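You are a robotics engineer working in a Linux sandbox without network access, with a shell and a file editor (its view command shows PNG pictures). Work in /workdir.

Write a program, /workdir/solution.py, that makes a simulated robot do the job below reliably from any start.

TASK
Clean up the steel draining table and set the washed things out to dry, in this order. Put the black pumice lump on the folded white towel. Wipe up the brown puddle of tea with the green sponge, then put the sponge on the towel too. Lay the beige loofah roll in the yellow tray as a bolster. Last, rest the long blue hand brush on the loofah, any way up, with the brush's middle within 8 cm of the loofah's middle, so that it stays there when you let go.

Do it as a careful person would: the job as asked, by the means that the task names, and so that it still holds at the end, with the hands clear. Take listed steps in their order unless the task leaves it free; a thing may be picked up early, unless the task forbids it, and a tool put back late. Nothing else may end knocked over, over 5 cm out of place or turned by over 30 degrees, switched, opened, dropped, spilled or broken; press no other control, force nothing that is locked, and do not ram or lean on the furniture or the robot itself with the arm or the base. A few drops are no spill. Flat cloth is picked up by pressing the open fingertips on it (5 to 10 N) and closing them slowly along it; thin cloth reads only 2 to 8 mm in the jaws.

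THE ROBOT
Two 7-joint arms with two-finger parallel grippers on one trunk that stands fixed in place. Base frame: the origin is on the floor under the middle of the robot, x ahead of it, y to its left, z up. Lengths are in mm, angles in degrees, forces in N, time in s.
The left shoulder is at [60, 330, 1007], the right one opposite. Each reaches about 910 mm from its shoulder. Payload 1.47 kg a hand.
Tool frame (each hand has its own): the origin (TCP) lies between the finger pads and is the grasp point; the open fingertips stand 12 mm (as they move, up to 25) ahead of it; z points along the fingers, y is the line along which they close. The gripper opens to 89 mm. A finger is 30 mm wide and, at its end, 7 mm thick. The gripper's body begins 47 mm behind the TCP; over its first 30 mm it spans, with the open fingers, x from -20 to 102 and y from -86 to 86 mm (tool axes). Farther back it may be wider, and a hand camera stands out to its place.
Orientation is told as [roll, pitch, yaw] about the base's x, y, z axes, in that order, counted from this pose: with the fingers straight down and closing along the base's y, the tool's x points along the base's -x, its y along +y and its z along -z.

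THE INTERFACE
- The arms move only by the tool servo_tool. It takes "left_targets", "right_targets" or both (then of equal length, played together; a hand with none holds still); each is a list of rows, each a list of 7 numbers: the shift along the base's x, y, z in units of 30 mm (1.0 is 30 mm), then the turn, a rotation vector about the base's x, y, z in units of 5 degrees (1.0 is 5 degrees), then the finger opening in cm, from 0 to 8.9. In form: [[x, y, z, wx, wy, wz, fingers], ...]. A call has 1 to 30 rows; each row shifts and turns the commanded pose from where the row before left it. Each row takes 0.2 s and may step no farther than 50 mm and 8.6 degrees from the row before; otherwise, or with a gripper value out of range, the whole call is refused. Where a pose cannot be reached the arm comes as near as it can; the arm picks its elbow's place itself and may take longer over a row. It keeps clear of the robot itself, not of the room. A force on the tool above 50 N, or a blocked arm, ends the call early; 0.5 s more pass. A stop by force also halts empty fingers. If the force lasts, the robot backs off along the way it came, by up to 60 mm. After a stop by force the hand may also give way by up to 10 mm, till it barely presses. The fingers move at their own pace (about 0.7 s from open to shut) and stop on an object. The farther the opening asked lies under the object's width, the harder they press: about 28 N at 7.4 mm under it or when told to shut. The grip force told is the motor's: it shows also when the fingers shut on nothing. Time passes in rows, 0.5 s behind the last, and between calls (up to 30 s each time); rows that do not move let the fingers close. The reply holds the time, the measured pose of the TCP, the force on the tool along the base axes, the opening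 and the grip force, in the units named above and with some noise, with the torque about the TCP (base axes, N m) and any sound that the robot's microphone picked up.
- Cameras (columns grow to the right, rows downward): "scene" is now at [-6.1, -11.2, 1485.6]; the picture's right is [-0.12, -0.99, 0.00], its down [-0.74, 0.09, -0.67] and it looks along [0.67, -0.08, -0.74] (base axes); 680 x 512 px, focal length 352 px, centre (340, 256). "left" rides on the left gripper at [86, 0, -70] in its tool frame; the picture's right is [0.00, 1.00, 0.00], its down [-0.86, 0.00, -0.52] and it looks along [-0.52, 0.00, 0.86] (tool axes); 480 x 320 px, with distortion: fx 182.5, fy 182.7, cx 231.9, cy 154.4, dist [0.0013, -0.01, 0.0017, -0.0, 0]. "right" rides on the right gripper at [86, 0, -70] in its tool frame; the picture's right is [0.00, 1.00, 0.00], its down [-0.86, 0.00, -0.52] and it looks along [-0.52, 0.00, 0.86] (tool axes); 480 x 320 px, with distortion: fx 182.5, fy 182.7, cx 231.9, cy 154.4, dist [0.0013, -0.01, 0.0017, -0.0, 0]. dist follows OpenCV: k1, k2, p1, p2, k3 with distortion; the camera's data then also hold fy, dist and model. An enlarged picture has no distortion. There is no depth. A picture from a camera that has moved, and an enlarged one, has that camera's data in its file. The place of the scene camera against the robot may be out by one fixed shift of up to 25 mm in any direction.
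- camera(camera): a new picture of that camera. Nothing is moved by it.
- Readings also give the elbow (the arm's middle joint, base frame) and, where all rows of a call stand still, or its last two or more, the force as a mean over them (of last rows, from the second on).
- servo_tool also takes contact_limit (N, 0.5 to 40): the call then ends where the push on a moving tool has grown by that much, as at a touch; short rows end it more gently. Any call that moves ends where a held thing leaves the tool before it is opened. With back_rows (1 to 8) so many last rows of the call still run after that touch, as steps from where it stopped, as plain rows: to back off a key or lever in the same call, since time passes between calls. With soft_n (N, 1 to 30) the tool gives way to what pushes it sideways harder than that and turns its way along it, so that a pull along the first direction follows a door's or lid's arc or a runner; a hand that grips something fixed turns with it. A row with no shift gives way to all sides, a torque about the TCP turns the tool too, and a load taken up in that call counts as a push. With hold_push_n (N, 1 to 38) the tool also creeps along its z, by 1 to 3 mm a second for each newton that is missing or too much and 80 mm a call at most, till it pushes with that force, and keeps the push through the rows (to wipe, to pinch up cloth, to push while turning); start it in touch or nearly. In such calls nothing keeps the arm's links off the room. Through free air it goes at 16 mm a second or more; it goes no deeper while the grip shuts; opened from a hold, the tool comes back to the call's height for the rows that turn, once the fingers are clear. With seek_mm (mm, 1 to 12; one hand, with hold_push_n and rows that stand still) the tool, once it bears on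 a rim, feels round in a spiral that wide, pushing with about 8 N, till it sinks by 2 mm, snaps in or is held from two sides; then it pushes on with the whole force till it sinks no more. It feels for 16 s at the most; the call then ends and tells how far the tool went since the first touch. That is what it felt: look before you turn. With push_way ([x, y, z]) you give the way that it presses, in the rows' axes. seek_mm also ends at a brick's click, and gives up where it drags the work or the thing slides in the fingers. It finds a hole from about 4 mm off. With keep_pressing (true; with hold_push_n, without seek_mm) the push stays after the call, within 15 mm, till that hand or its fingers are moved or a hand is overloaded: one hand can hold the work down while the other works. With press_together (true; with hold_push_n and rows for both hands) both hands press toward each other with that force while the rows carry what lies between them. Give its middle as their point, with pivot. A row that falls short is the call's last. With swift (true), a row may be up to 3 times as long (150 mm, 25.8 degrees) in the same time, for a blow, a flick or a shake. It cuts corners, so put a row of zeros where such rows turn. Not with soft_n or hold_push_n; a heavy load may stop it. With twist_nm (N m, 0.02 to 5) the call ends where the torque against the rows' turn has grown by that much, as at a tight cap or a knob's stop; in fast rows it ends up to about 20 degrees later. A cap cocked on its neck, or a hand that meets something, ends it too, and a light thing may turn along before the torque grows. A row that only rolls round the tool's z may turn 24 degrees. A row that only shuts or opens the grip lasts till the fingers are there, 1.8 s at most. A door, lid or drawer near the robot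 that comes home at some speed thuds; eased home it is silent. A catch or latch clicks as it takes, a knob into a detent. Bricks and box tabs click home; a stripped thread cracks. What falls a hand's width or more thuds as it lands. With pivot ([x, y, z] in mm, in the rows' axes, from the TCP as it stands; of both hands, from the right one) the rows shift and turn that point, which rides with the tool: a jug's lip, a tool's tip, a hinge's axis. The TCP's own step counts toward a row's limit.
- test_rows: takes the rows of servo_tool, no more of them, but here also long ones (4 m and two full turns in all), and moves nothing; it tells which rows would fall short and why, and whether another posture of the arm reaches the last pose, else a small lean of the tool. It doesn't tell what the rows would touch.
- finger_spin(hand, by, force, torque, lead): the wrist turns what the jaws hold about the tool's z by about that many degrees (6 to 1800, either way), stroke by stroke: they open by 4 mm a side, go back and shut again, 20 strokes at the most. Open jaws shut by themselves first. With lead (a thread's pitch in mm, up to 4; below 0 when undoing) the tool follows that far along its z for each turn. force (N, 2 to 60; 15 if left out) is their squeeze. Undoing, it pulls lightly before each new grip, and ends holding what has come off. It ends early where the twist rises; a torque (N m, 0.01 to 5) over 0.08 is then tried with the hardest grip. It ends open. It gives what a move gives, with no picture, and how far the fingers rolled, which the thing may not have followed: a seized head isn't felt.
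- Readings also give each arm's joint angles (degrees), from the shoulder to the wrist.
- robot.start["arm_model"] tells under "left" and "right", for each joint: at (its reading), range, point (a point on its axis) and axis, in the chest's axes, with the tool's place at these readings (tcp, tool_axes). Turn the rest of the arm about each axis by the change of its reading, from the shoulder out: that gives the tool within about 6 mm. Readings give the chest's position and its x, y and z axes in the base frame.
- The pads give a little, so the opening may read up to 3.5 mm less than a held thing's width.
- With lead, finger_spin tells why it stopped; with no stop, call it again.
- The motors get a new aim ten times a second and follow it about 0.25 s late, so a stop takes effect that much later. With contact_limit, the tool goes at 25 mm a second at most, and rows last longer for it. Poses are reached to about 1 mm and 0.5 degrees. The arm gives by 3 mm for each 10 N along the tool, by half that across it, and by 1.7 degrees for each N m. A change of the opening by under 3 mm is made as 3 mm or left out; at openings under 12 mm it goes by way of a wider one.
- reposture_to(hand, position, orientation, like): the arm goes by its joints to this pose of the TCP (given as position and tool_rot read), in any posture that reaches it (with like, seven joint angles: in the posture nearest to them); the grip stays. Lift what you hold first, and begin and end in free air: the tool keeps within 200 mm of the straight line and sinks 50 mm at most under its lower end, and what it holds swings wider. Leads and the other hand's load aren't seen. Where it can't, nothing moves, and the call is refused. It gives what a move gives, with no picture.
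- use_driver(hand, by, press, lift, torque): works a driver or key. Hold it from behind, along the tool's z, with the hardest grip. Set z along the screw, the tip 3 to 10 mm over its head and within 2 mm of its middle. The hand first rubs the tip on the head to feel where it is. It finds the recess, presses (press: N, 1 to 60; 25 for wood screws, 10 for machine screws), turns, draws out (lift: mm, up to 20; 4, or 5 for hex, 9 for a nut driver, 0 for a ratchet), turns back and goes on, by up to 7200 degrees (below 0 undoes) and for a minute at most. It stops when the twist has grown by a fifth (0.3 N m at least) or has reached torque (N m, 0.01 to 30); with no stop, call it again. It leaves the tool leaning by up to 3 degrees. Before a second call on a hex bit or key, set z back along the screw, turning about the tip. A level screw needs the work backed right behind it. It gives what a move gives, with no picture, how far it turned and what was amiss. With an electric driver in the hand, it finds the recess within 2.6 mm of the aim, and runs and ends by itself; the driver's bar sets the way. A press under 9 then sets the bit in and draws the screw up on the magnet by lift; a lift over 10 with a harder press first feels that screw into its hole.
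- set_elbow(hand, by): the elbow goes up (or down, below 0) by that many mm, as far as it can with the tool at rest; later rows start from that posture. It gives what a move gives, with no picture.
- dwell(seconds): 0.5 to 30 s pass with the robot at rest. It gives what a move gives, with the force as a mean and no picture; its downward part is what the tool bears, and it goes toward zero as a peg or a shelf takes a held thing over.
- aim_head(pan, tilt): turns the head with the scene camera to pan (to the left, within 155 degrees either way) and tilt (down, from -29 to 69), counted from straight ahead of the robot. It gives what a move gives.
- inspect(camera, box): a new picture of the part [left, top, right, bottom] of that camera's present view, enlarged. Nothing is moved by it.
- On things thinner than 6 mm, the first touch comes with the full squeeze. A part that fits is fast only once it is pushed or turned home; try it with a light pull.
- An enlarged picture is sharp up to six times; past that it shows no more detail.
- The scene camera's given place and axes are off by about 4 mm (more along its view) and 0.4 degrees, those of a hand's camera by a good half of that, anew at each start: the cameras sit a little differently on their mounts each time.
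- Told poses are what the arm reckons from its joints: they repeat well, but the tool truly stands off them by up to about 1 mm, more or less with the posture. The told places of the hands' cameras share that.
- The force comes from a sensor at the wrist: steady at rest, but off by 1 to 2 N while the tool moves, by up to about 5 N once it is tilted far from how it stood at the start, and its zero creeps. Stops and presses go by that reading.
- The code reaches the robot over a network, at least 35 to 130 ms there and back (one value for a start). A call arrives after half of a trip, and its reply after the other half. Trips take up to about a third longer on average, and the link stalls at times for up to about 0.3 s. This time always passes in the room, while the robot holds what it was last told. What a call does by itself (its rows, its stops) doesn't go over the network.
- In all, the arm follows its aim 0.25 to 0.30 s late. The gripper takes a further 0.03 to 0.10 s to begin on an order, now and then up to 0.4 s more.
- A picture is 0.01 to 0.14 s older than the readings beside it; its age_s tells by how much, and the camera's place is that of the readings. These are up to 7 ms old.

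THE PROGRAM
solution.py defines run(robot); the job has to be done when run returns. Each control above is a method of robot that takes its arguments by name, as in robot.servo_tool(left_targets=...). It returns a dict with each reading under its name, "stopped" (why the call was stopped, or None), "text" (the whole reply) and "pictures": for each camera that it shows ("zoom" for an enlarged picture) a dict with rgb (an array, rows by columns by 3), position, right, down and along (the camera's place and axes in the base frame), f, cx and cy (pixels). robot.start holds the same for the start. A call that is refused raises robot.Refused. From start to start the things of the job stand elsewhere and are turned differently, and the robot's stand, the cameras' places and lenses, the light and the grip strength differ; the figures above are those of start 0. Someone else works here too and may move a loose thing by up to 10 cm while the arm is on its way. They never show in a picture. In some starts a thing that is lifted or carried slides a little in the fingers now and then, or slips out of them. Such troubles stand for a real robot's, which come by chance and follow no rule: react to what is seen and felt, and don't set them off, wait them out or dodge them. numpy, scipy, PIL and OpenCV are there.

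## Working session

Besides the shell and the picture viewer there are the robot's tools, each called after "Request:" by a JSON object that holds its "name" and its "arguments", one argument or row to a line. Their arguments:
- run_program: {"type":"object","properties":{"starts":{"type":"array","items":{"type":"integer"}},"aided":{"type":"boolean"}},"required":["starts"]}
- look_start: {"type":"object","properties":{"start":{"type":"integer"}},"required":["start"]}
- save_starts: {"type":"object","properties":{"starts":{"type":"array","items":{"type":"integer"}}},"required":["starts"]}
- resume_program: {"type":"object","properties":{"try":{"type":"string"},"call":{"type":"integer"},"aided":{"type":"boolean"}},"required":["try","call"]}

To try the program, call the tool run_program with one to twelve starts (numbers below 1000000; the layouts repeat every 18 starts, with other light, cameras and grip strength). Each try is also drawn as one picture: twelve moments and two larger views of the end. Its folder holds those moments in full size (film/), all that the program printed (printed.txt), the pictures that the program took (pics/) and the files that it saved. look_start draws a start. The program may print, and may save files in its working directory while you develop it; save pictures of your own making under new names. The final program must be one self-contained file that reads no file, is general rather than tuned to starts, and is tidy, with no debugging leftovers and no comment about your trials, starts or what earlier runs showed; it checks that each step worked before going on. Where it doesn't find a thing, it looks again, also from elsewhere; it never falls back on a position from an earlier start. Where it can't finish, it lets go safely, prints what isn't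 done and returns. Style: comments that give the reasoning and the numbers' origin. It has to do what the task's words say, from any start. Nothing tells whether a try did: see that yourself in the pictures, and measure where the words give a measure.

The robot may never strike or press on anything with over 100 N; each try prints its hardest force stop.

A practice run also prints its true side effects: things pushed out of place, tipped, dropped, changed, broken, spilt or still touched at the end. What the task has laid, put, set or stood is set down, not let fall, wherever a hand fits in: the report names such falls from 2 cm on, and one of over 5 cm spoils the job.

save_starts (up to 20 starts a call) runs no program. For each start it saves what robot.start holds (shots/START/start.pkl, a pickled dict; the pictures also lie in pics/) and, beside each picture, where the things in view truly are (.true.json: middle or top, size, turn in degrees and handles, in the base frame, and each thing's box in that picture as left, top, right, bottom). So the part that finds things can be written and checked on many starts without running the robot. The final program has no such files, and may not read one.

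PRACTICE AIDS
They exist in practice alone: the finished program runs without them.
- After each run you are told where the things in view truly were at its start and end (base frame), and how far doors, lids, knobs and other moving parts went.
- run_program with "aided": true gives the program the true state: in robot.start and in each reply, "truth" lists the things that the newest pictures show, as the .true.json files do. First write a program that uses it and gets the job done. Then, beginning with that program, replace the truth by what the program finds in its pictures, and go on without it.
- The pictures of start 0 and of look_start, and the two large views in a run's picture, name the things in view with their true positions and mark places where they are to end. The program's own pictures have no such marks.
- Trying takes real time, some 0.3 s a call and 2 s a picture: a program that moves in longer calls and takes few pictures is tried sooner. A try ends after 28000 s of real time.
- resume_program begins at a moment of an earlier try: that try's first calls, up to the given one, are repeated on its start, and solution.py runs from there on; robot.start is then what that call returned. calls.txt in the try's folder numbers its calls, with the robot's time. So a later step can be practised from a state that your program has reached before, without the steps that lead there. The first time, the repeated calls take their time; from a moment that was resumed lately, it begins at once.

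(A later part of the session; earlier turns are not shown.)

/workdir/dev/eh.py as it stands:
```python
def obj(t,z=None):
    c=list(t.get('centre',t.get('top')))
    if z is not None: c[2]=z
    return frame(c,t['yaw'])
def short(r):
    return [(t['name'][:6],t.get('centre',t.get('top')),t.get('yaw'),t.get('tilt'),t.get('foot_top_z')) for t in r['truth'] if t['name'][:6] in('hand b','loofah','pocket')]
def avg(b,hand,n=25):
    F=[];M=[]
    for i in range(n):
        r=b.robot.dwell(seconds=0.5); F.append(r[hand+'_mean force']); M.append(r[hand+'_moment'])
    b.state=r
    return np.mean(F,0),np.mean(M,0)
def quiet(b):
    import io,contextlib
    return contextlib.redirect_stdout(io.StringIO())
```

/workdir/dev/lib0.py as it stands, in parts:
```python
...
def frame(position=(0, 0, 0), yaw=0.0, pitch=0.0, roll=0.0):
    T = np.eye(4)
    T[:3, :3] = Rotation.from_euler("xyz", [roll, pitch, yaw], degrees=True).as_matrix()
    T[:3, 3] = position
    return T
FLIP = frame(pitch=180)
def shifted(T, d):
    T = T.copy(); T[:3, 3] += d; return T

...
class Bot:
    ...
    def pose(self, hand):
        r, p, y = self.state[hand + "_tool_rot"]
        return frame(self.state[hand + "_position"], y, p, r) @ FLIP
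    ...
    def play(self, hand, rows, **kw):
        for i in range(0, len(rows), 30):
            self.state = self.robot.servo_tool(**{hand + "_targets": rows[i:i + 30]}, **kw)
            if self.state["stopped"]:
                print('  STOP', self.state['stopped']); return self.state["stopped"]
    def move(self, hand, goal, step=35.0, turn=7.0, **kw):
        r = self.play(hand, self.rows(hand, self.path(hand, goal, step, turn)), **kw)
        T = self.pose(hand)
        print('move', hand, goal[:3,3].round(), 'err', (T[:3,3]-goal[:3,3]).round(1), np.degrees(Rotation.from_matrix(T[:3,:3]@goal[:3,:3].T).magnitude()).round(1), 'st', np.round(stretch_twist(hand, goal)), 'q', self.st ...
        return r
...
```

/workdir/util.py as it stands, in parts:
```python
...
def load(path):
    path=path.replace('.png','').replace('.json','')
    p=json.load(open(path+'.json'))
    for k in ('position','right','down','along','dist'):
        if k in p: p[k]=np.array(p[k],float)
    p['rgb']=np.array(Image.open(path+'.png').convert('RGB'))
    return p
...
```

View /workdir/v/a.png

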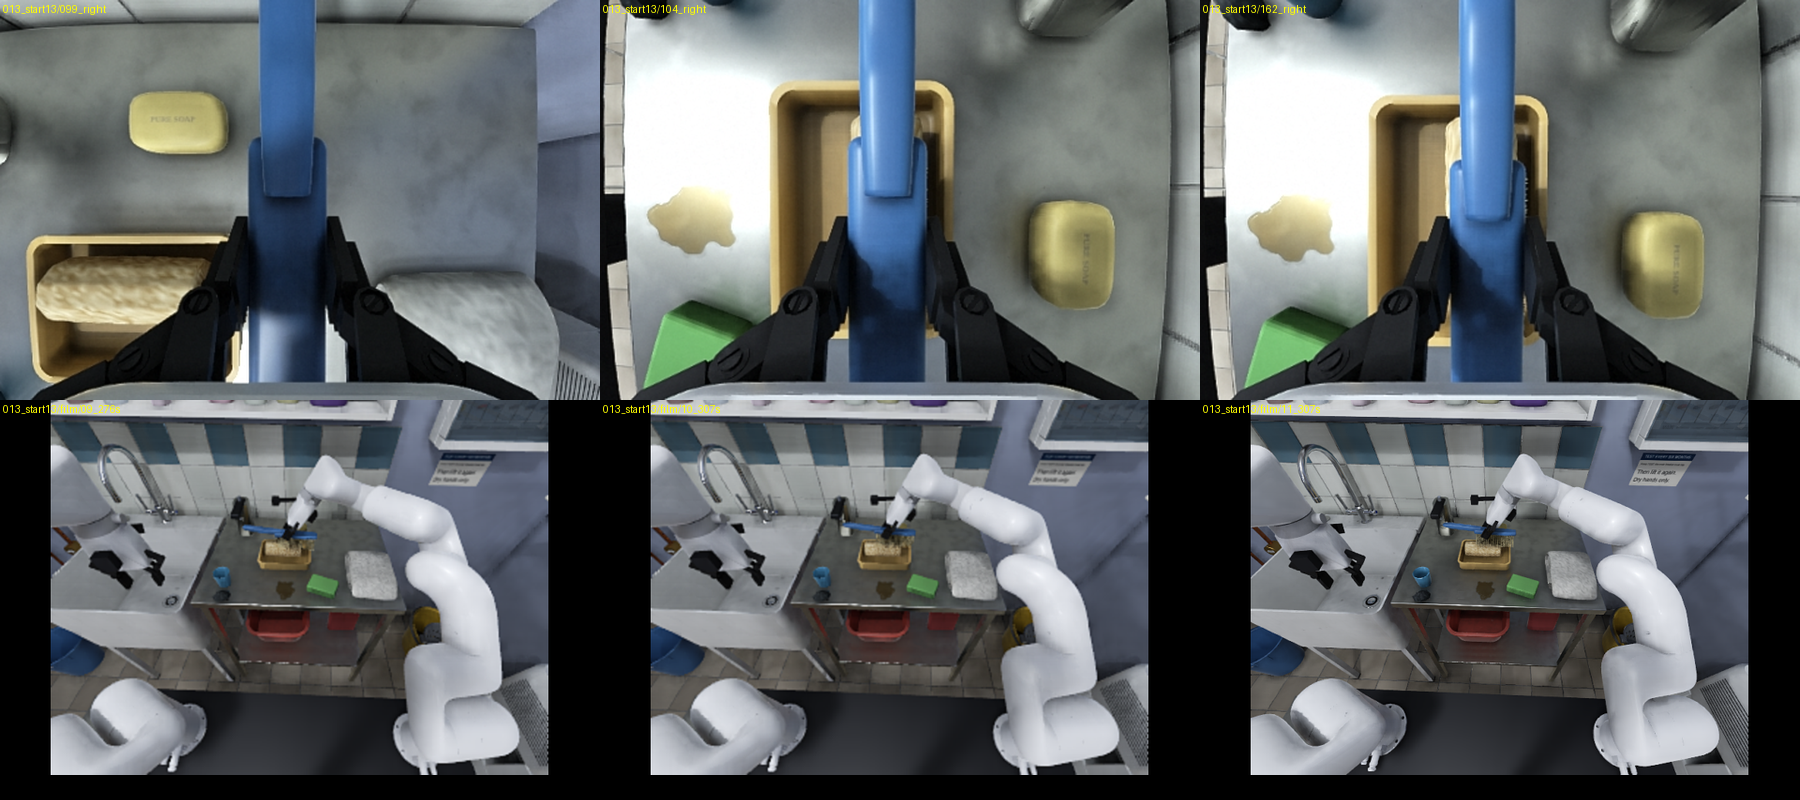

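```bash
cd /workdir; cat > dev/e9.py <<'EOF'
def drag(b,Q,d,N,name):
    with quiet(b):
        b.move('right',shifted(Q,(0,0,30))); b.move('right',shifted(Q,(0,0,6)))
        F0,_=avg(b,'right',2)
        b.move('right',shifted(Q,(0,0,-12)),step=1,contact_limit=N)
    out=[]
    b.play('right',[[0,0,-.1,0,0,0,2.0]])
    for k in range(5):
        b.play('right',[[d[0]/30,d[1]/30,0,0,0,0,2.0]]*2)
        F=np.array(b.state['right_wrist_force'])-F0; out.append((F.round(1).tolist(), round(float(np.hypot(*F[:2])/F[2]),2)))
    print(name,out); print(short(b.robot.camera(camera='right')))
    with quiet(b): b.move('right',shifted(b.pose('right'),(0,0,50)))
def run(robot):
    b=Bot(robot); b.opening['right']=20
    G=frame((30,0,58),0,15)@FLIP
    drag(b,frame((781,-70,860),180)@G,(-2,0),8,'table')
    with quiet(b): b.move('right',shifted(b.pose('right'),(0,0,50)))
    # bristles level on the near rim, rear corner clear of the loofah
    drag(b,frame((594+25,80,900),180)@G,(-2,0),8,'rim')
EOF
cat dev/lib0.py dev/eh.py dev/e9.py > solution.py
```

```text
(no output)
```

Request:
{"name": "resume_program", "arguments": {
  "try": "009_start13",
  "call": 72,
  "aided": true
}}

```text
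start 13: the program ran to its end; ended at 141 s after 27 calls; force stops 0; side effects: hand brush is still touched; picture: runs/014_start13/film.png
truly, at the start (base frame, mm): pumice lump middle [444.0, 289.0, 874.0], turned -61.0 degrees; folded hand towel middle [570.0, -250.0, 887.0], turned 180.0 degrees; sponge middle [500.0, -70.0, 876.0]; loofah middle [664.0, 321.0, 891.0], turned 77.0 degrees; pocket finds tray inside top [660.0, 80.0, 864.0], turned -90.0 degrees; hand brush middle [781.0, -70.0, 899.0], turned 180.0 degrees; dosing cup middle [516.0, 300.0, 888.0], turned 180.0 degrees; pocket finds tray middle [660.0, 80.0, 880.0], turned -90.0 degrees
truly, at the end (base frame, mm): pumice lump middle [444.0, 289.0, 874.0], turned -61.0 degrees; folded hand towel middle [570.0, -250.0, 887.0], turned 180.0 degrees; sponge middle [500.0, -70.0, 876.0]; loofah middle [671.0, 83.0, 895.0], turned 90.0 degrees; hand brush middle [599.0, 79.0, 985.0], turned 180.0 degrees; pocket finds tray middle [650.0, 80.0, 880.0], turned -90.0 degrees; dosing cup middle [516.0, 300.0, 888.0], turned 180.0 degrees; laundry soap middle [846.0, 40.0, 878.0], turned -90.0 degrees; sensor soap dispenser pump rod middle [836.0, 280.0, 1026.0], slid to -0.0 (shut 0.0, open 13.0); sensor soap dispenser middle [811.0, 280.0, 938.0], turned -90.0 degrees
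truly, parts that move: sensor soap dispenser pump rod slides from 0 (shut) to 13 (open) mm: -0 at the start, -0 to -0 on the way, -0 at the end
table [([0.0, -0.3, 5.6], 0.05), ([1.2, -0.3, 5.4], 0.22), ([1.5, -0.6, 5.9], 0.28), ([2.2, 0.0, 5.6], 0.39), ([2.2, -0.5, 6.4], 0.35)]
[('loofah', [681.0, 82.0, 895.0], 90.0, 0, [864.0, 925.0]), ('pocket', [660.0, 80.0, 864.0], -90.0, None, None), ('hand b', [762.0, -70.0, 899.0], 180.0, 0, [860.0, 938.0]), ('pocket', [660.0, 80.0, 880.0], -90.0, 0, [860.0, 900.0])]
rim [([1.8, 0.2, 5.2], 0.35), ([1.9, -0.2, 5.1], 0.38), ([1.6, -0.2, 5.2], 0.32), ([2.3, 0.1, 5.0], 0.47), ([2.2, -0.1, 5.3], 0.42)]
[('loofah', [673.0, 82.0, 895.0], 89.0, 0, [864.0, 925.0]), ('pocket', [653.0, 80.0, 864.0], -90.0, None, None), ('hand b', [601.0, 79.0, 939.0], 180.0, 0, [899.0, 978.0]), ('pocket', [653.0, 80.0, 880.0], -90.0, 0, [860.0, 900.0])]
```

```bash
cd /workdir && ls && ls dev runs && cat dev/lib0.py && cat dev/eh.py && cat dev/e9.py && cat util.py
```

```text
dev
mont.py
pics
runs
shots
solution.py
start0
util.py
v
dev:
e1.py
e2.py
e3.py
e4.py
e5.py
e6.py
e7.py
e8.py
e9.py
eh.py
lib0.py

runs:
002_start0
003_start1
004_start16
004_start7
005_start13
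006_start13
007_start13
008_start13
009_start13
010_start13
011_start13
012_start13
013_start13
014_start13
import numpy as np
import cv2
from scipy.spatial.transform import Rotation

UP = np.array([0.0, 0.0, 1.0])
DOWN = np.diag([-1.0, 1.0, -1.0])
SHOULDER = {"left": np.array([60.0, 330.0, 1007.0]), "right": np.array([60.0, -330.0, 1007.0])}

def wrap(a, period=360.0):
    return (a + period / 2) % period - period / 2

def frame(position=(0, 0, 0), yaw=0.0, pitch=0.0, roll=0.0):
    T = np.eye(4)
    T[:3, :3] = Rotation.from_euler("xyz", [roll, pitch, yaw], degrees=True).as_matrix()
    T[:3, 3] = position
    return T
FLIP = frame(pitch=180)
def shifted(T, d):
    T = T.copy(); T[:3, 3] += d; return T

def lean_spin(T):
    z = T[:3, 2]
    axis = np.cross(-UP, z)
    lean = axis / max(np.linalg.norm(axis), 1e-9) * np.arccos(np.clip(-z[2], -1, 1))
    upright = Rotation.from_rotvec(-lean).as_matrix() @ T[:3, :3] @ DOWN
    return lean, np.degrees(np.arctan2(upright[1, 0], upright[0, 0]))

def stretch_twist(hand, T):
    v = T[:3, :3].T @ (T[:3, 3] - 247 * T[:3, 2] - SHOULDER[hand])
    return np.hypot(v[2], np.hypot(v[0], v[1]) - 76), np.degrees(np.arctan2(v[1], v[0]))

class Bot:
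    def __init__(self, robot):
        self.robot = robot; self.state = robot.start
        self.opening = {"left": 89.0, "right": 89.0}
    def pose(self, hand):
        r, p, y = self.state[hand + "_tool_rot"]
        return frame(self.state[hand + "_position"], y, p, r) @ FLIP
    def path(self, hand, goal, step=35.0, turn=7.0):
        start = self.pose(hand)
        (l0, s0), (l1, s1) = lean_spin(start), lean_spin(goal)
        t0, t1 = stretch_twist(hand, start)[1], stretch_twist(hand, goal)[1]
        q7 = self.state[hand + "_joint angles"][6] * (1 if hand == "left" else -1)
        t0 = q7 + wrap(t0 - q7)
        want = t1 - t0
        ds = want + wrap(s1 - s0 - want)
        dp = goal[:3, 3] - start[:3, 3]
        n = int(np.ceil(max(np.linalg.norm(dp) / step, (abs(ds) + np.degrees(np.linalg.norm(l1 - l0))) / turn, 0.5)))
        w = np.ones(n)
        if n > 1: w = np.r_[0.3, 0.7, np.ones(n - 1), 0.7, 0.3]
        poses = [start]
        for k in np.cumsum(w) / w.sum():
            T = frame(start[:3, 3] + k * dp, s0 + k * ds) @ FLIP
            T[:3, :3] = Rotation.from_rotvec(l0 + k * (l1 - l0)).as_matrix() @ T[:3, :3]
            poses.append(T)
        return poses
    def rows(self, hand, poses):
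        return [[*map(float, (b[:3, 3] - a[:3, 3]) / 30), *map(float, Rotation.from_matrix(b[:3, :3] @ a[:3, :3].T).as_rotvec(degrees=True) / 5), self.opening[hand] / 10] for a, b in zip(poses, poses[1:])]
    def play(self, hand, rows, **kw):
        for i in range(0, len(rows), 30):
            self.state = self.robot.servo_tool(**{hand + "_targets": rows[i:i + 30]}, **kw)
            if self.state["stopped"]:
                print('  STOP', self.state['stopped']); return self.state["stopped"]
    def move(self, hand, goal, step=35.0, turn=7.0, **kw):
        r = self.play(hand, self.rows(hand, self.path(hand, goal, step, turn)), **kw)
        T = self.pose(hand)
        print('move', hand, goal[:3,3].round(), 'err', (T[:3,3]-goal[:3,3]).round(1), np.degrees(Rotation.from_matrix(T[:3,:3]@goal[:3,:3].T).magnitude()).round(1), 'st', np.round(stretch_twist(hand, goal)), 'q', self.state[hand+'_joint angles'], 'F', self.state[hand+'_wrist_force'], 'open', self.state[hand+'_opening'], self.state[hand+'_grasp_force'])
        return r
    def grip(self, hand, mm, n=2):
        self.opening[hand] = mm
        self.play(hand, [[0, 0, 0, 0, 0, 0, mm / 10]] * n)
        print('grip', hand, mm, self.state[hand+'_opening'], self.state[hand+'_grasp_force'], self.state[hand+'_wrist_force'])
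    def weigh(self, hand):
        self.state = self.robot.dwell(seconds=1.0)
        print('weigh', self.state[hand+'_mean force'], self.state[hand+'_moment'])
def tool(p, heading, tilt=0.0):
    """camera toward heading; fingers lean toward heading by tilt"""
    return frame(p, heading + 180, tilt) @ FLIP
def truth(r, name):
    for t in r['truth']:
        if t['name'].startswith(name): return t
def obj(t,z=None):
    c=list(t.get('centre',t.get('top')))
    if z is not None: c[2]=z
    return frame(c,t['yaw'])
def short(r):
    return [(t['name'][:6],t.get('centre',t.get('top')),t.get('yaw'),t.get('tilt'),t.get('foot_top_z')) for t in r['truth'] if t['name'][:6] in('hand b','loofah','pocket')]
def avg(b,hand,n=25):
    F=[];M=[]
    for i in range(n):
        r=b.robot.dwell(seconds=0.5); F.append(r[hand+'_mean force']); M.append(r[hand+'_moment'])
    b.state=r
    return np.mean(F,0),np.mean(M,0)
def quiet(b):
    import io,contextlib
    return contextlib.redirect_stdout(io.StringIO())
def drag(b,Q,d,N,name):
    with quiet(b):
        b.move('right',shifted(Q,(0,0,30))); b.move('right',shifted(Q,(0,0,6)))
        F0,_=avg(b,'right',2)
        b.move('right',shifted(Q,(0,0,-12)),step=1,contact_limit=N)
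    out=[]
    b.play('right',[[0,0,-.1,0,0,0,2.0]])
    for k in range(5):
        b.play('right',[[d[0]/30,d[1]/30,0,0,0,0,2.0]]*2)
        F=np.array(b.state['right_wrist_force'])-F0; out.append((F.round(1).tolist(), round(float(np.hypot(*F[:2])/F[2]),2)))
    print(name,out); print(short(b.robot.camera(camera='right')))
    with quiet(b): b.move('right',shifted(b.pose('right'),(0,0,50)))
def run(robot):
    b=Bot(robot); b.opening['right']=20
    G=frame((30,0,58),0,15)@FLIP
    drag(b,frame((781,-70,860),180)@G,(-2,0),8,'table')
    with quiet(b): b.move('right',shifted(b.pose('right'),(0,0,50)))
    # bristles level on the near rim, rear corner clear of the loofah
    drag(b,frame((594+25,80,900),180)@G,(-2,0),8,'rim')
import json, numpy as np
from PIL import Image
def load(path):
    path=path.replace('.png','').replace('.json','')
    p=json.load(open(path+'.json'))
    for k in ('position','right','down','along','dist'):
        if k in p: p[k]=np.array(p[k],float)
    p['rgb']=np.array(Image.open(path+'.png').convert('RGB'))
    return p
def ray(p,u,v): return p['along']+p['right']*(u-p['cx'])/p['f']+p['down']*(v-p['cy'])/p.get('fy',p['f'])
def hit(p,u,v,z=860,ax=2):
    d=ray(p,u,v); return p['position']+d*(z-p['position'][ax])/d[ax]
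import cv2
def proj(p,X):
    d=np.asarray(X,float)-p['position']; z=d@p['along']
    return np.stack([p['cx']+p['f']*(d@p['right'])/z, p['cy']+p.get('fy',p['f'])*(d@p['down'])/z],-1)
def rect(p,z=860,x=(1150,0),y=(650,-1000),s=3.0):
    xs=np.arange(x[0],x[1],-s); ys=np.arange(y[0],y[1],-s)
    X,Y=np.meshgrid(xs,ys,indexing='ij'); uv=proj(p,np.stack([X,Y,np.full_like(X,z)],-1)).astype(np.float32)
    return cv2.remap(p['rgb'],uv[...,0]-.5,uv[...,1]-.5,cv2.INTER_LINEAR)
```

View /workdir/start0/pics/000_scene.png

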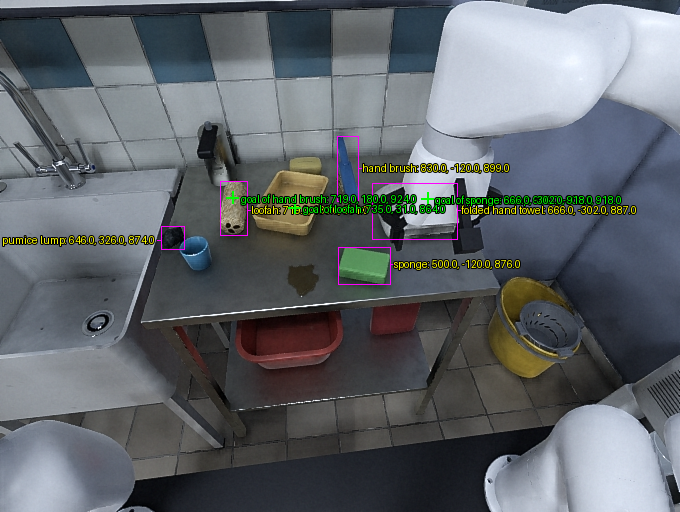

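```bash
cd /workdir && cat shots/0/pics/000_scene.true.json; echo; python3 -c "
import json
for s in range(18):
    d={}
    for c in ('scene','left','right'):
        j=json.load(open(f'shots/{s}/pics/000_{c}.true.json'))
        j=j if isinstance(j,list) else j.get('things',j)
        for t in j:
            d[t['name']]=t
    print(s, ' | '.join(f\"{k[:6]} {[round(x) for x in t.get('centre',t.get('top',[0]))]} {t.get('yaw')}\" for k,t in sorted(d.items())))
"
```

```text
{"time_s": 0.0, "things": [{"name": "pumice lump", "centre": [646.0, 326.0, 874.0], "size": [40.0, 40.0, 28.0], "yaw": 147.0, "tilt": 0, "foot_top_z": [860.0, 888.0], "box": [161, 226, 184, 249]}, {"name": "folded hand towel", "centre": [666.0, -302.0, 887.0], "size": [238.0, 176.0, 55.0], "yaw": -88.0, "tilt": 0, "foot_top_z": [850.0, 923.0], "box": [372, 183, 457, 239]}, {"name": "sponge", "centre": [500.0, -120.0, 876.0], "corners": [[514.0, -179.0, 874.0], [548.0, -84.0, 878.0], [486.0, -62.0, 878.0], [452.0, -156.0, 878.0]], "top_z": 892.0, "box": [338, 247, 390, 284]}, {"name": "loofah", "centre": [719.0, 180.0, 891.0], "size": [151.0, 61.0, 61.0], "yaw": 180.0, "tilt": 0, "foot_top_z": [860.0, 921.0], "box": [220, 181, 247, 235]}, {"name": "pocket finds tray inside", "top": [735.0, 31.0, 864.0], "size": [176.0, 116.0], "yaw": -20.0}, {"name": "hand brush", "centre": [830.0, -120.0, 899.0], "size": [284.0, 36.0, 78.0], "yaw": 180.0, "tilt": 0, "foot_top_z": [860.0, 938.0], "handles": [[914.0, -120.0, 923.0]], "box": [337, 136, 358, 201]}]}
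0 folded [666, -302, 887] -88.0 | hand b [830, -120, 899] 180.0 | loofah [719, 180, 891] 180.0 | pocket [735, 31, 864] -20.0 | pumice [646, 326, 874] 147.0 | sponge [500, -120, 876] None
1 dosing [516, 350, 888] 180.0 | folded [570, -200, 887] 180.0 | hand b [852, -144, 899] -116.0 | loofah [638, 357, 891] 65.0 | pocket [689, 123, 880] -96.0 | pocket [689, 123, 864] -96.0 | pumice [438, 420, 874] -67.0 | sensor [802, 330, 955] None | sponge [500, -20, 876] None
2 dosing [563, 250, 888] 180.0 | folded [741, -306, 887] -21.0 | hand b [788, -129, 899] 1.0 | loofah [685, 183, 891] 175.0 | pocket [713, 18, 864] -5.0 | pumice [560, 173, 874] 102.0 | sponge [500, -120, 876] None
3 dosing [559, 300, 888] 180.0 | folded [789, -249, 887] -109.0 | hand b [824, -70, 899] 180.0 | loofah [683, 186, 891] -1.0 | pocket [663, 52, 880] 5.0 | pocket [663, 52, 864] 5.0 | pumice [479, 217, 874] -128.0 | sponge [500, -70, 876] None
4 dosing [599, 300, 888] 180.0 | folded [643, -240, 887] 7.0 | hand b [804, -82, 899] 8.0 | loofah [720, 241, 891] 81.0 | pocket [747, 50, 864] -4.0 | pumice [558, 207, 874] 62.0 | sponge [550, -70, 876] None
5 dosing [557, 300, 888] 180.0 | folded [611, -250, 887] 180.0 | hand b [831, -101, 899] -172.0 | loofah [711, 230, 891] 180.0 | pocket [736, 67, 864] 1.0 | pumice [560, 232, 874] -18.0 | sponge [500, -70, 876] None
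6 dosing [568, 300, 888] 180.0 | folded [687, -247, 887] -172.0 | hand b [754, -92, 899] 6.0 | loofah [681, 296, 891] 72.0 | pocket [712, 80, 880] -90.0 | pocket [712, 80, 864] -90.0 | pumice [593, 107, 874] 120.0 | sponge [500, -70, 876] None
7 dosing [589, 350, 888] 180.0 | folded [571, -208, 887] -2.0 | hand b [854, -20, 899] 180.0 | loofah [690, 381, 891] 93.0 | pocket [729, 151, 864] 40.0 | pumice [500, 266, 874] 157.0 | sponge [550, -20, 876] None
8 dosing [558, 300, 888] 180.0 | folded [612, -250, 887] 180.0 | hand b [778, -113, 899] 179.0 | loofah [654, 328, 891] 79.0 | pocket [678, 52, 864] -12.0 | pumice [554, 175, 874] 89.0 | sponge [500, -70, 876] None
9 dosing [549, 300, 888] 180.0 | folded [643, -270, 887] -164.0 | hand b [814, -70, 899] 180.0 | loofah [699, 258, 891] -73.0 | pocket [709, 50, 864] 180.0 | pumice [547, 166, 874] -37.0 | sponge [500, -70, 876] None
10 dosing [640, -145, 888] 135.0 | folded [243, -549, 887] -130.0 | hand b [497, -713, 899] 90.0 | laundr [689, -562, 878] -135.0 | loofah [713, -245, 891] 11.0 | pocket [538, -354, 880] -141.0 | pocket [538, -354, 864] -141.0 | pumice [569, -54, 874] 132.0 | sponge [340, -368, 876] None
11 dosing [555, 250, 888] 180.0 | folded [645, -307, 887] 166.0 | hand b [820, -120, 899] 180.0 | loofah [646, 272, 891] 85.0 | pocket [667, 55, 880] -167.0 | pocket [667, 55, 864] -167.0 | pumice [479, 115, 874] 56.0 | sponge [500, -120, 876] None
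12 dosing [541, 250, 888] 180.0 | folded [677, -280, 887] -89.0 | hand b [806, -120, 899] 180.0 | loofah [655, 255, 891] 74.0 | pocket [706, 22, 864] -10.0 | pumice [444, 264, 874] 44.0 | sponge [500, -120, 876] None
13 dosing [516, 300, 888] 180.0 | folded [570, -250, 887] 180.0 | hand b [781, -70, 899] 180.0 | loofah [664, 321, 891] 77.0 | pocket [660, 80, 880] -90.0 | pocket [660, 80, 864] -90.0 | pumice [444, 289, 874] -61.0 | sponge [500, -70, 876] None
14 dosing [557, 300, 888] 180.0 | folded [714, -242, 887] 1.0 | hand b [777, -93, 899] -9.0 | loofah [711, 230, 891] 180.0 | pocket [701, 80, 880] -90.0 | pocket [701, 80, 864] -90.0 | pumice [470, 243, 874] -74.0 | sponge [500, -70, 876] None
15 dosing [542, 300, 888] 180.0 | folded [716, -231, 887] 177.0 | hand b [807, -70, 899] 180.0 | loofah [696, 230, 891] 180.0 | pocket [705, 112, 864] 179.0 | pumice [462, 276, 874] -136.0 | sponge [500, -70, 876] None
16 dosing [608, 250, 888] 180.0 | folded [702, -298, 887] -180.0 | hand b [873, -120, 899] 180.0 | loofah [762, 180, 891] 180.0 | pocket [721, 12, 864] -178.0 | pumice [516, 121, 874] -173.0 | sponge [550, -120, 876] None
17 dosing [534, 350, 888] 180.0 | folded [584, -192, 887] -9.0 | hand b [799, -20, 899] 180.0 | loofah [674, 338, 891] 118.0 | pocket [678, 130, 864] -90.0 | pumice [544, 224, 874] -15.0 | sponge [500, -20, 876] None
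```

```bash
cd /workdir && cat dev/e6.py dev/e7.py dev/e8.py; cat runs/013_start13/printed.txt | tail -40
```

```text
def run(robot):
    b=Bot(robot); b.opening['left']=52
    TR=frame((660,80,860),-90)
    with quiet(b):
        Q=shifted(TR@frame((0,0,34.5+8),180)@frame(roll=-20)@FLIP,(19,0,0))
        Q=TR@frame((0,19,34.5),180)@frame(roll=-20)@frame((0,0,8))@FLIP
        b.move('left',shifted(Q,(0,0,70))); b.move('left',shifted(Q,(0,0,45)))
    b.move('left',shifted(Q,(0,0,-5)),step=3,contact_limit=2)
    with quiet(b):
        b.grip('left',68); b.move('left',b.pose('left')@frame((0,0,-80)))
    print(short(robot.camera(camera='left')))
    with quiet(b):
        b.move('left',tool((330,400,1080),10))
        B=frame((781,-70,860),180); G=frame((30,0,58),0,15)@FLIP; P=B@G
        b.grip('right',60)
        b.move('right',shifted(P,(0,0,80))); b.move('right',P)
    for k in range(3):
        with quiet(b):
            F0,M0=avg(b,'right',6)
            b.grip('right',20); b.move('right',shifted(P,(0,0,8)))
            F1,M1=avg(b,'right',6)
            if k<2: b.move('right',shifted(P,(0,0,.5))); b.grip('right',60)
        print((F1-F0).round(2),(M1-M0).round(3), 'com x_b', 30-(M1-M0)[1]/(F0-F1)[2]*1000)
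    with quiet(b): b.move('right',shifted(P,(0,0,90)))
    print(short(robot.camera(camera='right')))
def run(robot):
    b=Bot(robot); b.opening['right']=20
    G=frame((30,0,58),0,15)@FLIP
    for th,xc in CASES:
        r=robot.camera(camera='right'); L=truth(r,'loofah')['centre']
        with quiet(b):
            Q=frame(L,180,th)@frame((-xc,0,30.5))@G
            b.move('right',shifted(Q,(0,0,40))); b.move('right',shifted(Q,(0,0,8)))
            b.move('right',shifted(Q,(0,0,-4)),step=1,contact_limit=2)
        s0=short(robot.camera(camera='right'))
        print(th,xc,'dz',(b.pose('right')-Q)[2,3].round(1),s0[0][1:4],[x[1:] for x in s0 if x[0]=='hand b'])
        with quiet(b): b.grip('right',50,1)
        for dt in (0,.5,.5,1,2,5,10,30,30):
            s0=short(robot.dwell(seconds=dt) if dt else b.state); print('   ',dt,s0[0][1:4],[x[1:] for x in s0 if x[0]=='hand b'])
        t=[x for x in s0 if x[0]=='hand b'][0]
        if np.linalg.norm(np.array(t[1])-L)>85 or t[4][0]<865: return
        with quiet(b):
            b.move('right',frame(t[1],t[2],t[3])@frame((0,0,-39))@G)
            b.grip('right',20); b.move('right',shifted(b.pose('right'),(0,0,30)))
CASES=((16.5,12),(16.5,0))
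def run(robot):
    b=Bot(robot); b.opening['right']=20
    # re-grip with more lean so that the lengthwise pose is within reach
    with quiet(b):
        B=frame((781,-71,860),180); G=frame((30,0,58),0,15)@FLIP
        b.move('right',shifted(B@G,(0,0,.5))); b.grip('right',60)
        G=frame((40,0,58),0,30)@FLIP
        b.move('right',B@G); b.grip('right',20); b.move('right',shifted(B@G,(0,0,100)))
    for e in CASES:
        r=robot.camera(camera='right'); L=truth(r,'loofah')['centre']
        with quiet(b):
            Q=frame(L,-90)@frame((-20,e,30.5))@G
            b.move('right',shifted(Q,(0,0,40))); b.move('right',shifted(Q,(0,0,8)))
        b.move('right',shifted(Q,(0,0,-4)),step=1,contact_limit=3)
        s0=short(robot.camera(camera='right'))
        print(e,'dz',(b.pose('right')-Q)[2,3].round(1),s0[0][1:4],[x[1:] for x in s0 if x[0]=='hand b'])
        with quiet(b): b.grip('right',50,1)
        for dt in (0,2,20):
            s0=short(robot.dwell(seconds=dt) if dt else b.state); print('   ',dt,s0[0][1:4],[x[1:] for x in s0 if x[0]=='hand b'])
        t=[x for x in s0 if x[0]=='hand b'][0]
        if t[3]>5: return
        with quiet(b):
            b.grip('right',20); b.move('right',shifted(b.pose('right'),(0,0,30)))
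CASES=(0,1.5,-1.5,3,-3,4.5,-4.5,6,-6,8,-8)
  STOP stopped in row 15 (right hand): the force on the tool changed by as much as was asked; the commanded pose now lies on the row's line, as far along as the tool got
move right [681.  62. 980.] err [ 0.9 -0.7  4.1] 0.4 st [626.  62.] q [8.0, 51.6, 34.9, 52.3, -0.9, 66.8, -61.7] F [-1.1, -1.1, -1.0] open 36.0 28.1
0 dz 0.1 ([681.0, 82.0, 895.0], 90.0, 0) [([682.0, 101.0, 964.0], -90.0, 0, [924.0, 1003.0])]
    0 ([681.0, 80.0, 895.0], 90.0, 3) [([681.0, 93.0, 965.0], -90.0, 3, [919.0, 1011.0])]
    2 ([681.0, 80.0, 895.0], 90.0, 3) [([681.0, 93.0, 965.0], -90.0, 3, [919.0, 1011.0])]
    20 ([681.0, 80.0, 895.0], 90.0, 3) [([681.0, 93.0, 965.0], -90.0, 3, [919.0, 1011.0])]
  STOP stopped in row 15 (right hand): the force on the tool changed by as much as was asked; the commanded pose now lies on the row's line, as far along as the tool got
move right [682.  62. 980.] err [0.7 0.4 4.2] 0.1 st [627.  62.] q [8.2, 51.9, 34.9, 51.8, -0.5, 66.7, -61.9] F [-1.2, -0.9, -0.5] open 36.0 28.6
1.5 dz 0.2 ([681.0, 80.0, 895.0], 90.0, 3) [([683.0, 94.0, 965.0], -90.0, 3, [918.0, 1013.0])]
    0 ([682.0, 80.0, 895.0], 89.0, 5) [([689.0, 94.0, 965.0], -90.0, 5, [918.0, 1012.0])]
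    2 ([682.0, 80.0, 895.0], 89.0, 5) [([689.0, 94.0, 965.0], -90.0, 5, [918.0, 1012.0])]
    20 ([683.0, 81.0, 895.0], 90.0, 4) [([689.0, 94.0, 965.0], -90.0, 5, [918.0, 1012.0])]
  STOP stopped in row 8 (right hand): the force on the tool changed by as much as was asked; the commanded pose now lies on the row's line, as far along as the tool got
move right [680.  63. 980.] err [0.4 0.1 9.6] 0.4 st [625.  62.] q [8.5, 51.1, 34.5, 52.0, -0.5, 67.2, -61.4] F [-1.2, -1.1, -1.0] open 36.0 28.5
-1.5 dz 5.6 ([681.0, 85.0, 895.0], 90.0, 3) [([680.0, 95.0, 968.0], -90.0, 6, [916.0, 1021.0])]
    0 ([681.0, 84.0, 895.0], 90.0, 3) [([680.0, 94.0, 965.0], -90.0, 3, [918.0, 1011.0])]
    2 ([681.0, 84.0, 895.0], 90.0, 3) [([679.0, 94.0, 965.0], -90.0, 3, [918.0, 1011.0])]
    20 ([681.0, 84.0, 895.0], 90.0, 3) [([679.0, 94.0, 965.0], -90.0, 3, [918.0, 1011.0])]
  STOP stopped in row 9 (right hand): the force on the tool changed by as much as was asked; the commanded pose now lies on the row's line, as far along as the tool got
move right [684.  66. 980.] err [-0.2  0.3  9.2] 0.4 st [630.  62.] q [9.7, 53.2, 34.3, 48.1, -0.5, 68.9, -62.0] F [-1.0, -1.1, 0.2] open 36.0 27.5
3 dz 5.2 ([681.0, 84.0, 895.0], 90.0, 3) [([684.0, 97.0, 965.0], -90.0, 3, [918.0, 1011.0])]
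    0 ([683.0, 84.0, 895.0], 90.0, 4) [([689.0, 98.0, 965.0], -90.0, 4, [918.0, 1012.0])]
    2 ([683.0, 84.0, 895.0], 90.0, 4) [([689.0, 97.0, 965.0], -90.0, 4, [918.0, 1012.0])]
    20 ([683.0, 84.0, 895.0], 90.0, 4) [([689.0, 97.0, 965.0], -89.0, 4, [918.0, 1012.0])]
  STOP stopped in row 10 (right hand): the force on the tool changed by as much as was asked; the commanded pose now lies on the row's line, as far along as the tool got
move right [678.  66. 980.] err [0.5 0.1 9.3] 0.4 st [625.  62.] q [8.5, 51.0, 34.5, 52.4, 0.2, 66.7, -62.0] F [-1.1, -0.8, -1.2] open 36.0 27.8
-3 dz 5.3 ([681.0, 88.0, 895.0], 91.0, 3) [([678.0, 97.0, 965.0], -89.0, 3, [918.0, 1012.0])]
    0 ([680.0, 88.0, 895.0], 91.0, 4) [([673.0, 97.0, 965.0], -89.0, 5, [917.0, 1012.0])]
    2 ([680.0, 88.0, 895.0], 91.0, 4) [([673.0, 97.0, 965.0], -89.0, 4, [917.0, 1012.0])]
    20 ([680.0, 88.0, 895.0], 91.0, 4) [([673.0, 97.0, 965.0], -90.0, 5, [917.0, 1012.0])]
  STOP stopped in row 9 (right hand): the force on the tool changed by as much as was asked; the commanded pose now lies on the row's line, as far along as the tool got
move right [686.  70. 980.] err [-0.3  0.4  8.3] 0.3 st [633.  62.] q [10.9, 54.0, 33.4, 46.4, -0.5, 69.2, -61.7] F [-1.0, -0.9, -1.2] open 36.0 28.6
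4.5 dz 4.3 ([681.0, 90.0, 895.0], 91.0, 3) [([686.0, 101.0, 965.0], -90.0, 3, [919.0, 1010.0])]
    0 ([681.0, 89.0, 895.0], 91.0, 3) [([690.0, 101.0, 965.0], -90.0, 7, [917.0, 1012.0])]
    2 ([681.0, 89.0, 895.0], 91.0, 3) [([690.0, 101.0, 965.0], -89.0, 8, [917.0, 1013.0])]
    20 ([680.0, 90.0, 895.0], 91.0, 3) [([690.0, 101.0, 964.0], -89.0, 7, [917.0, 1012.0])]
```

```bash
cd /workdir && cat dev/e4.py; sed -n 1,20p runs/007_start13/calls.txt | cut -c1-160; python3 -c "import mujoco" ; ls runs/009_start13/pics | tail -5; ls v
```

```text
def run(robot):
    b=Bot(robot); s=robot.start
    def shot(c,h):
        p=robot.camera(camera='scene')['pictures']['scene']
        d=np.array(c)-p['position']; z=d@p['along']; u=p['cx']+p['f']*(d@p['right'])/z; v=p['cy']+p['f']*(d@p['down'])/z
        w=p['f']*h/z
        robot.inspect(camera='scene',box=[int(u-w),int(v-w*.75),int(u+w),int(v+w*.75)])
        print(b.pose('right').round(3).tolist(), b.state['right_joint angles'])
    b.move('left', tool((330,420,1080),10))
    # hand lying level, seen from above
    b.move('right', tool((700,-60,1100),20,70))
    shot((620,-90,1130),220)
    b.grip('right',36)
    shot((620,-90,1130),220)
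    b.grip('right',89)
    b.move('right', tool((700,-60,1100),20,70)@frame(yaw=90))
    shot((620,-90,1130),220)
    b.move('right', tool((330,-380,1080),-10))
    b.move('left', tool((760,160,1060),-70,0))
    robot.camera(camera='left')
    b.move('left', tool((740,200,1100),-20,20))
    print(robot.camera(camera='left')['truth'])
    b.move('left', tool((330,420,1080),10))
    shot((811,280,940),170)
1 6.6 s servo_tool
2 7.5 s servo_tool
3 11.6 s servo_tool
4 11.7 s camera
5 13.6 s servo_tool
6 13.7 s camera
7 15.3 s dwell
8 18.8 s servo_tool
9 20.4 s servo_tool
10 21.5 s servo_tool
11 21.6 s camera
12 23.6 s servo_tool
13 25.2 s dwell
14 25.4 s camera
15 28.2 s servo_tool
16 28.4 s camera
17 30.2 s servo_tool
18 33.1 s servo_tool
19 34.3 s servo_tool
20 36.2 s servo_tool
019_left.png
026_left.json
026_left.png
090_right.json
090_right.png
a.png
b.png
m0.png
m1.png
m2.png
```

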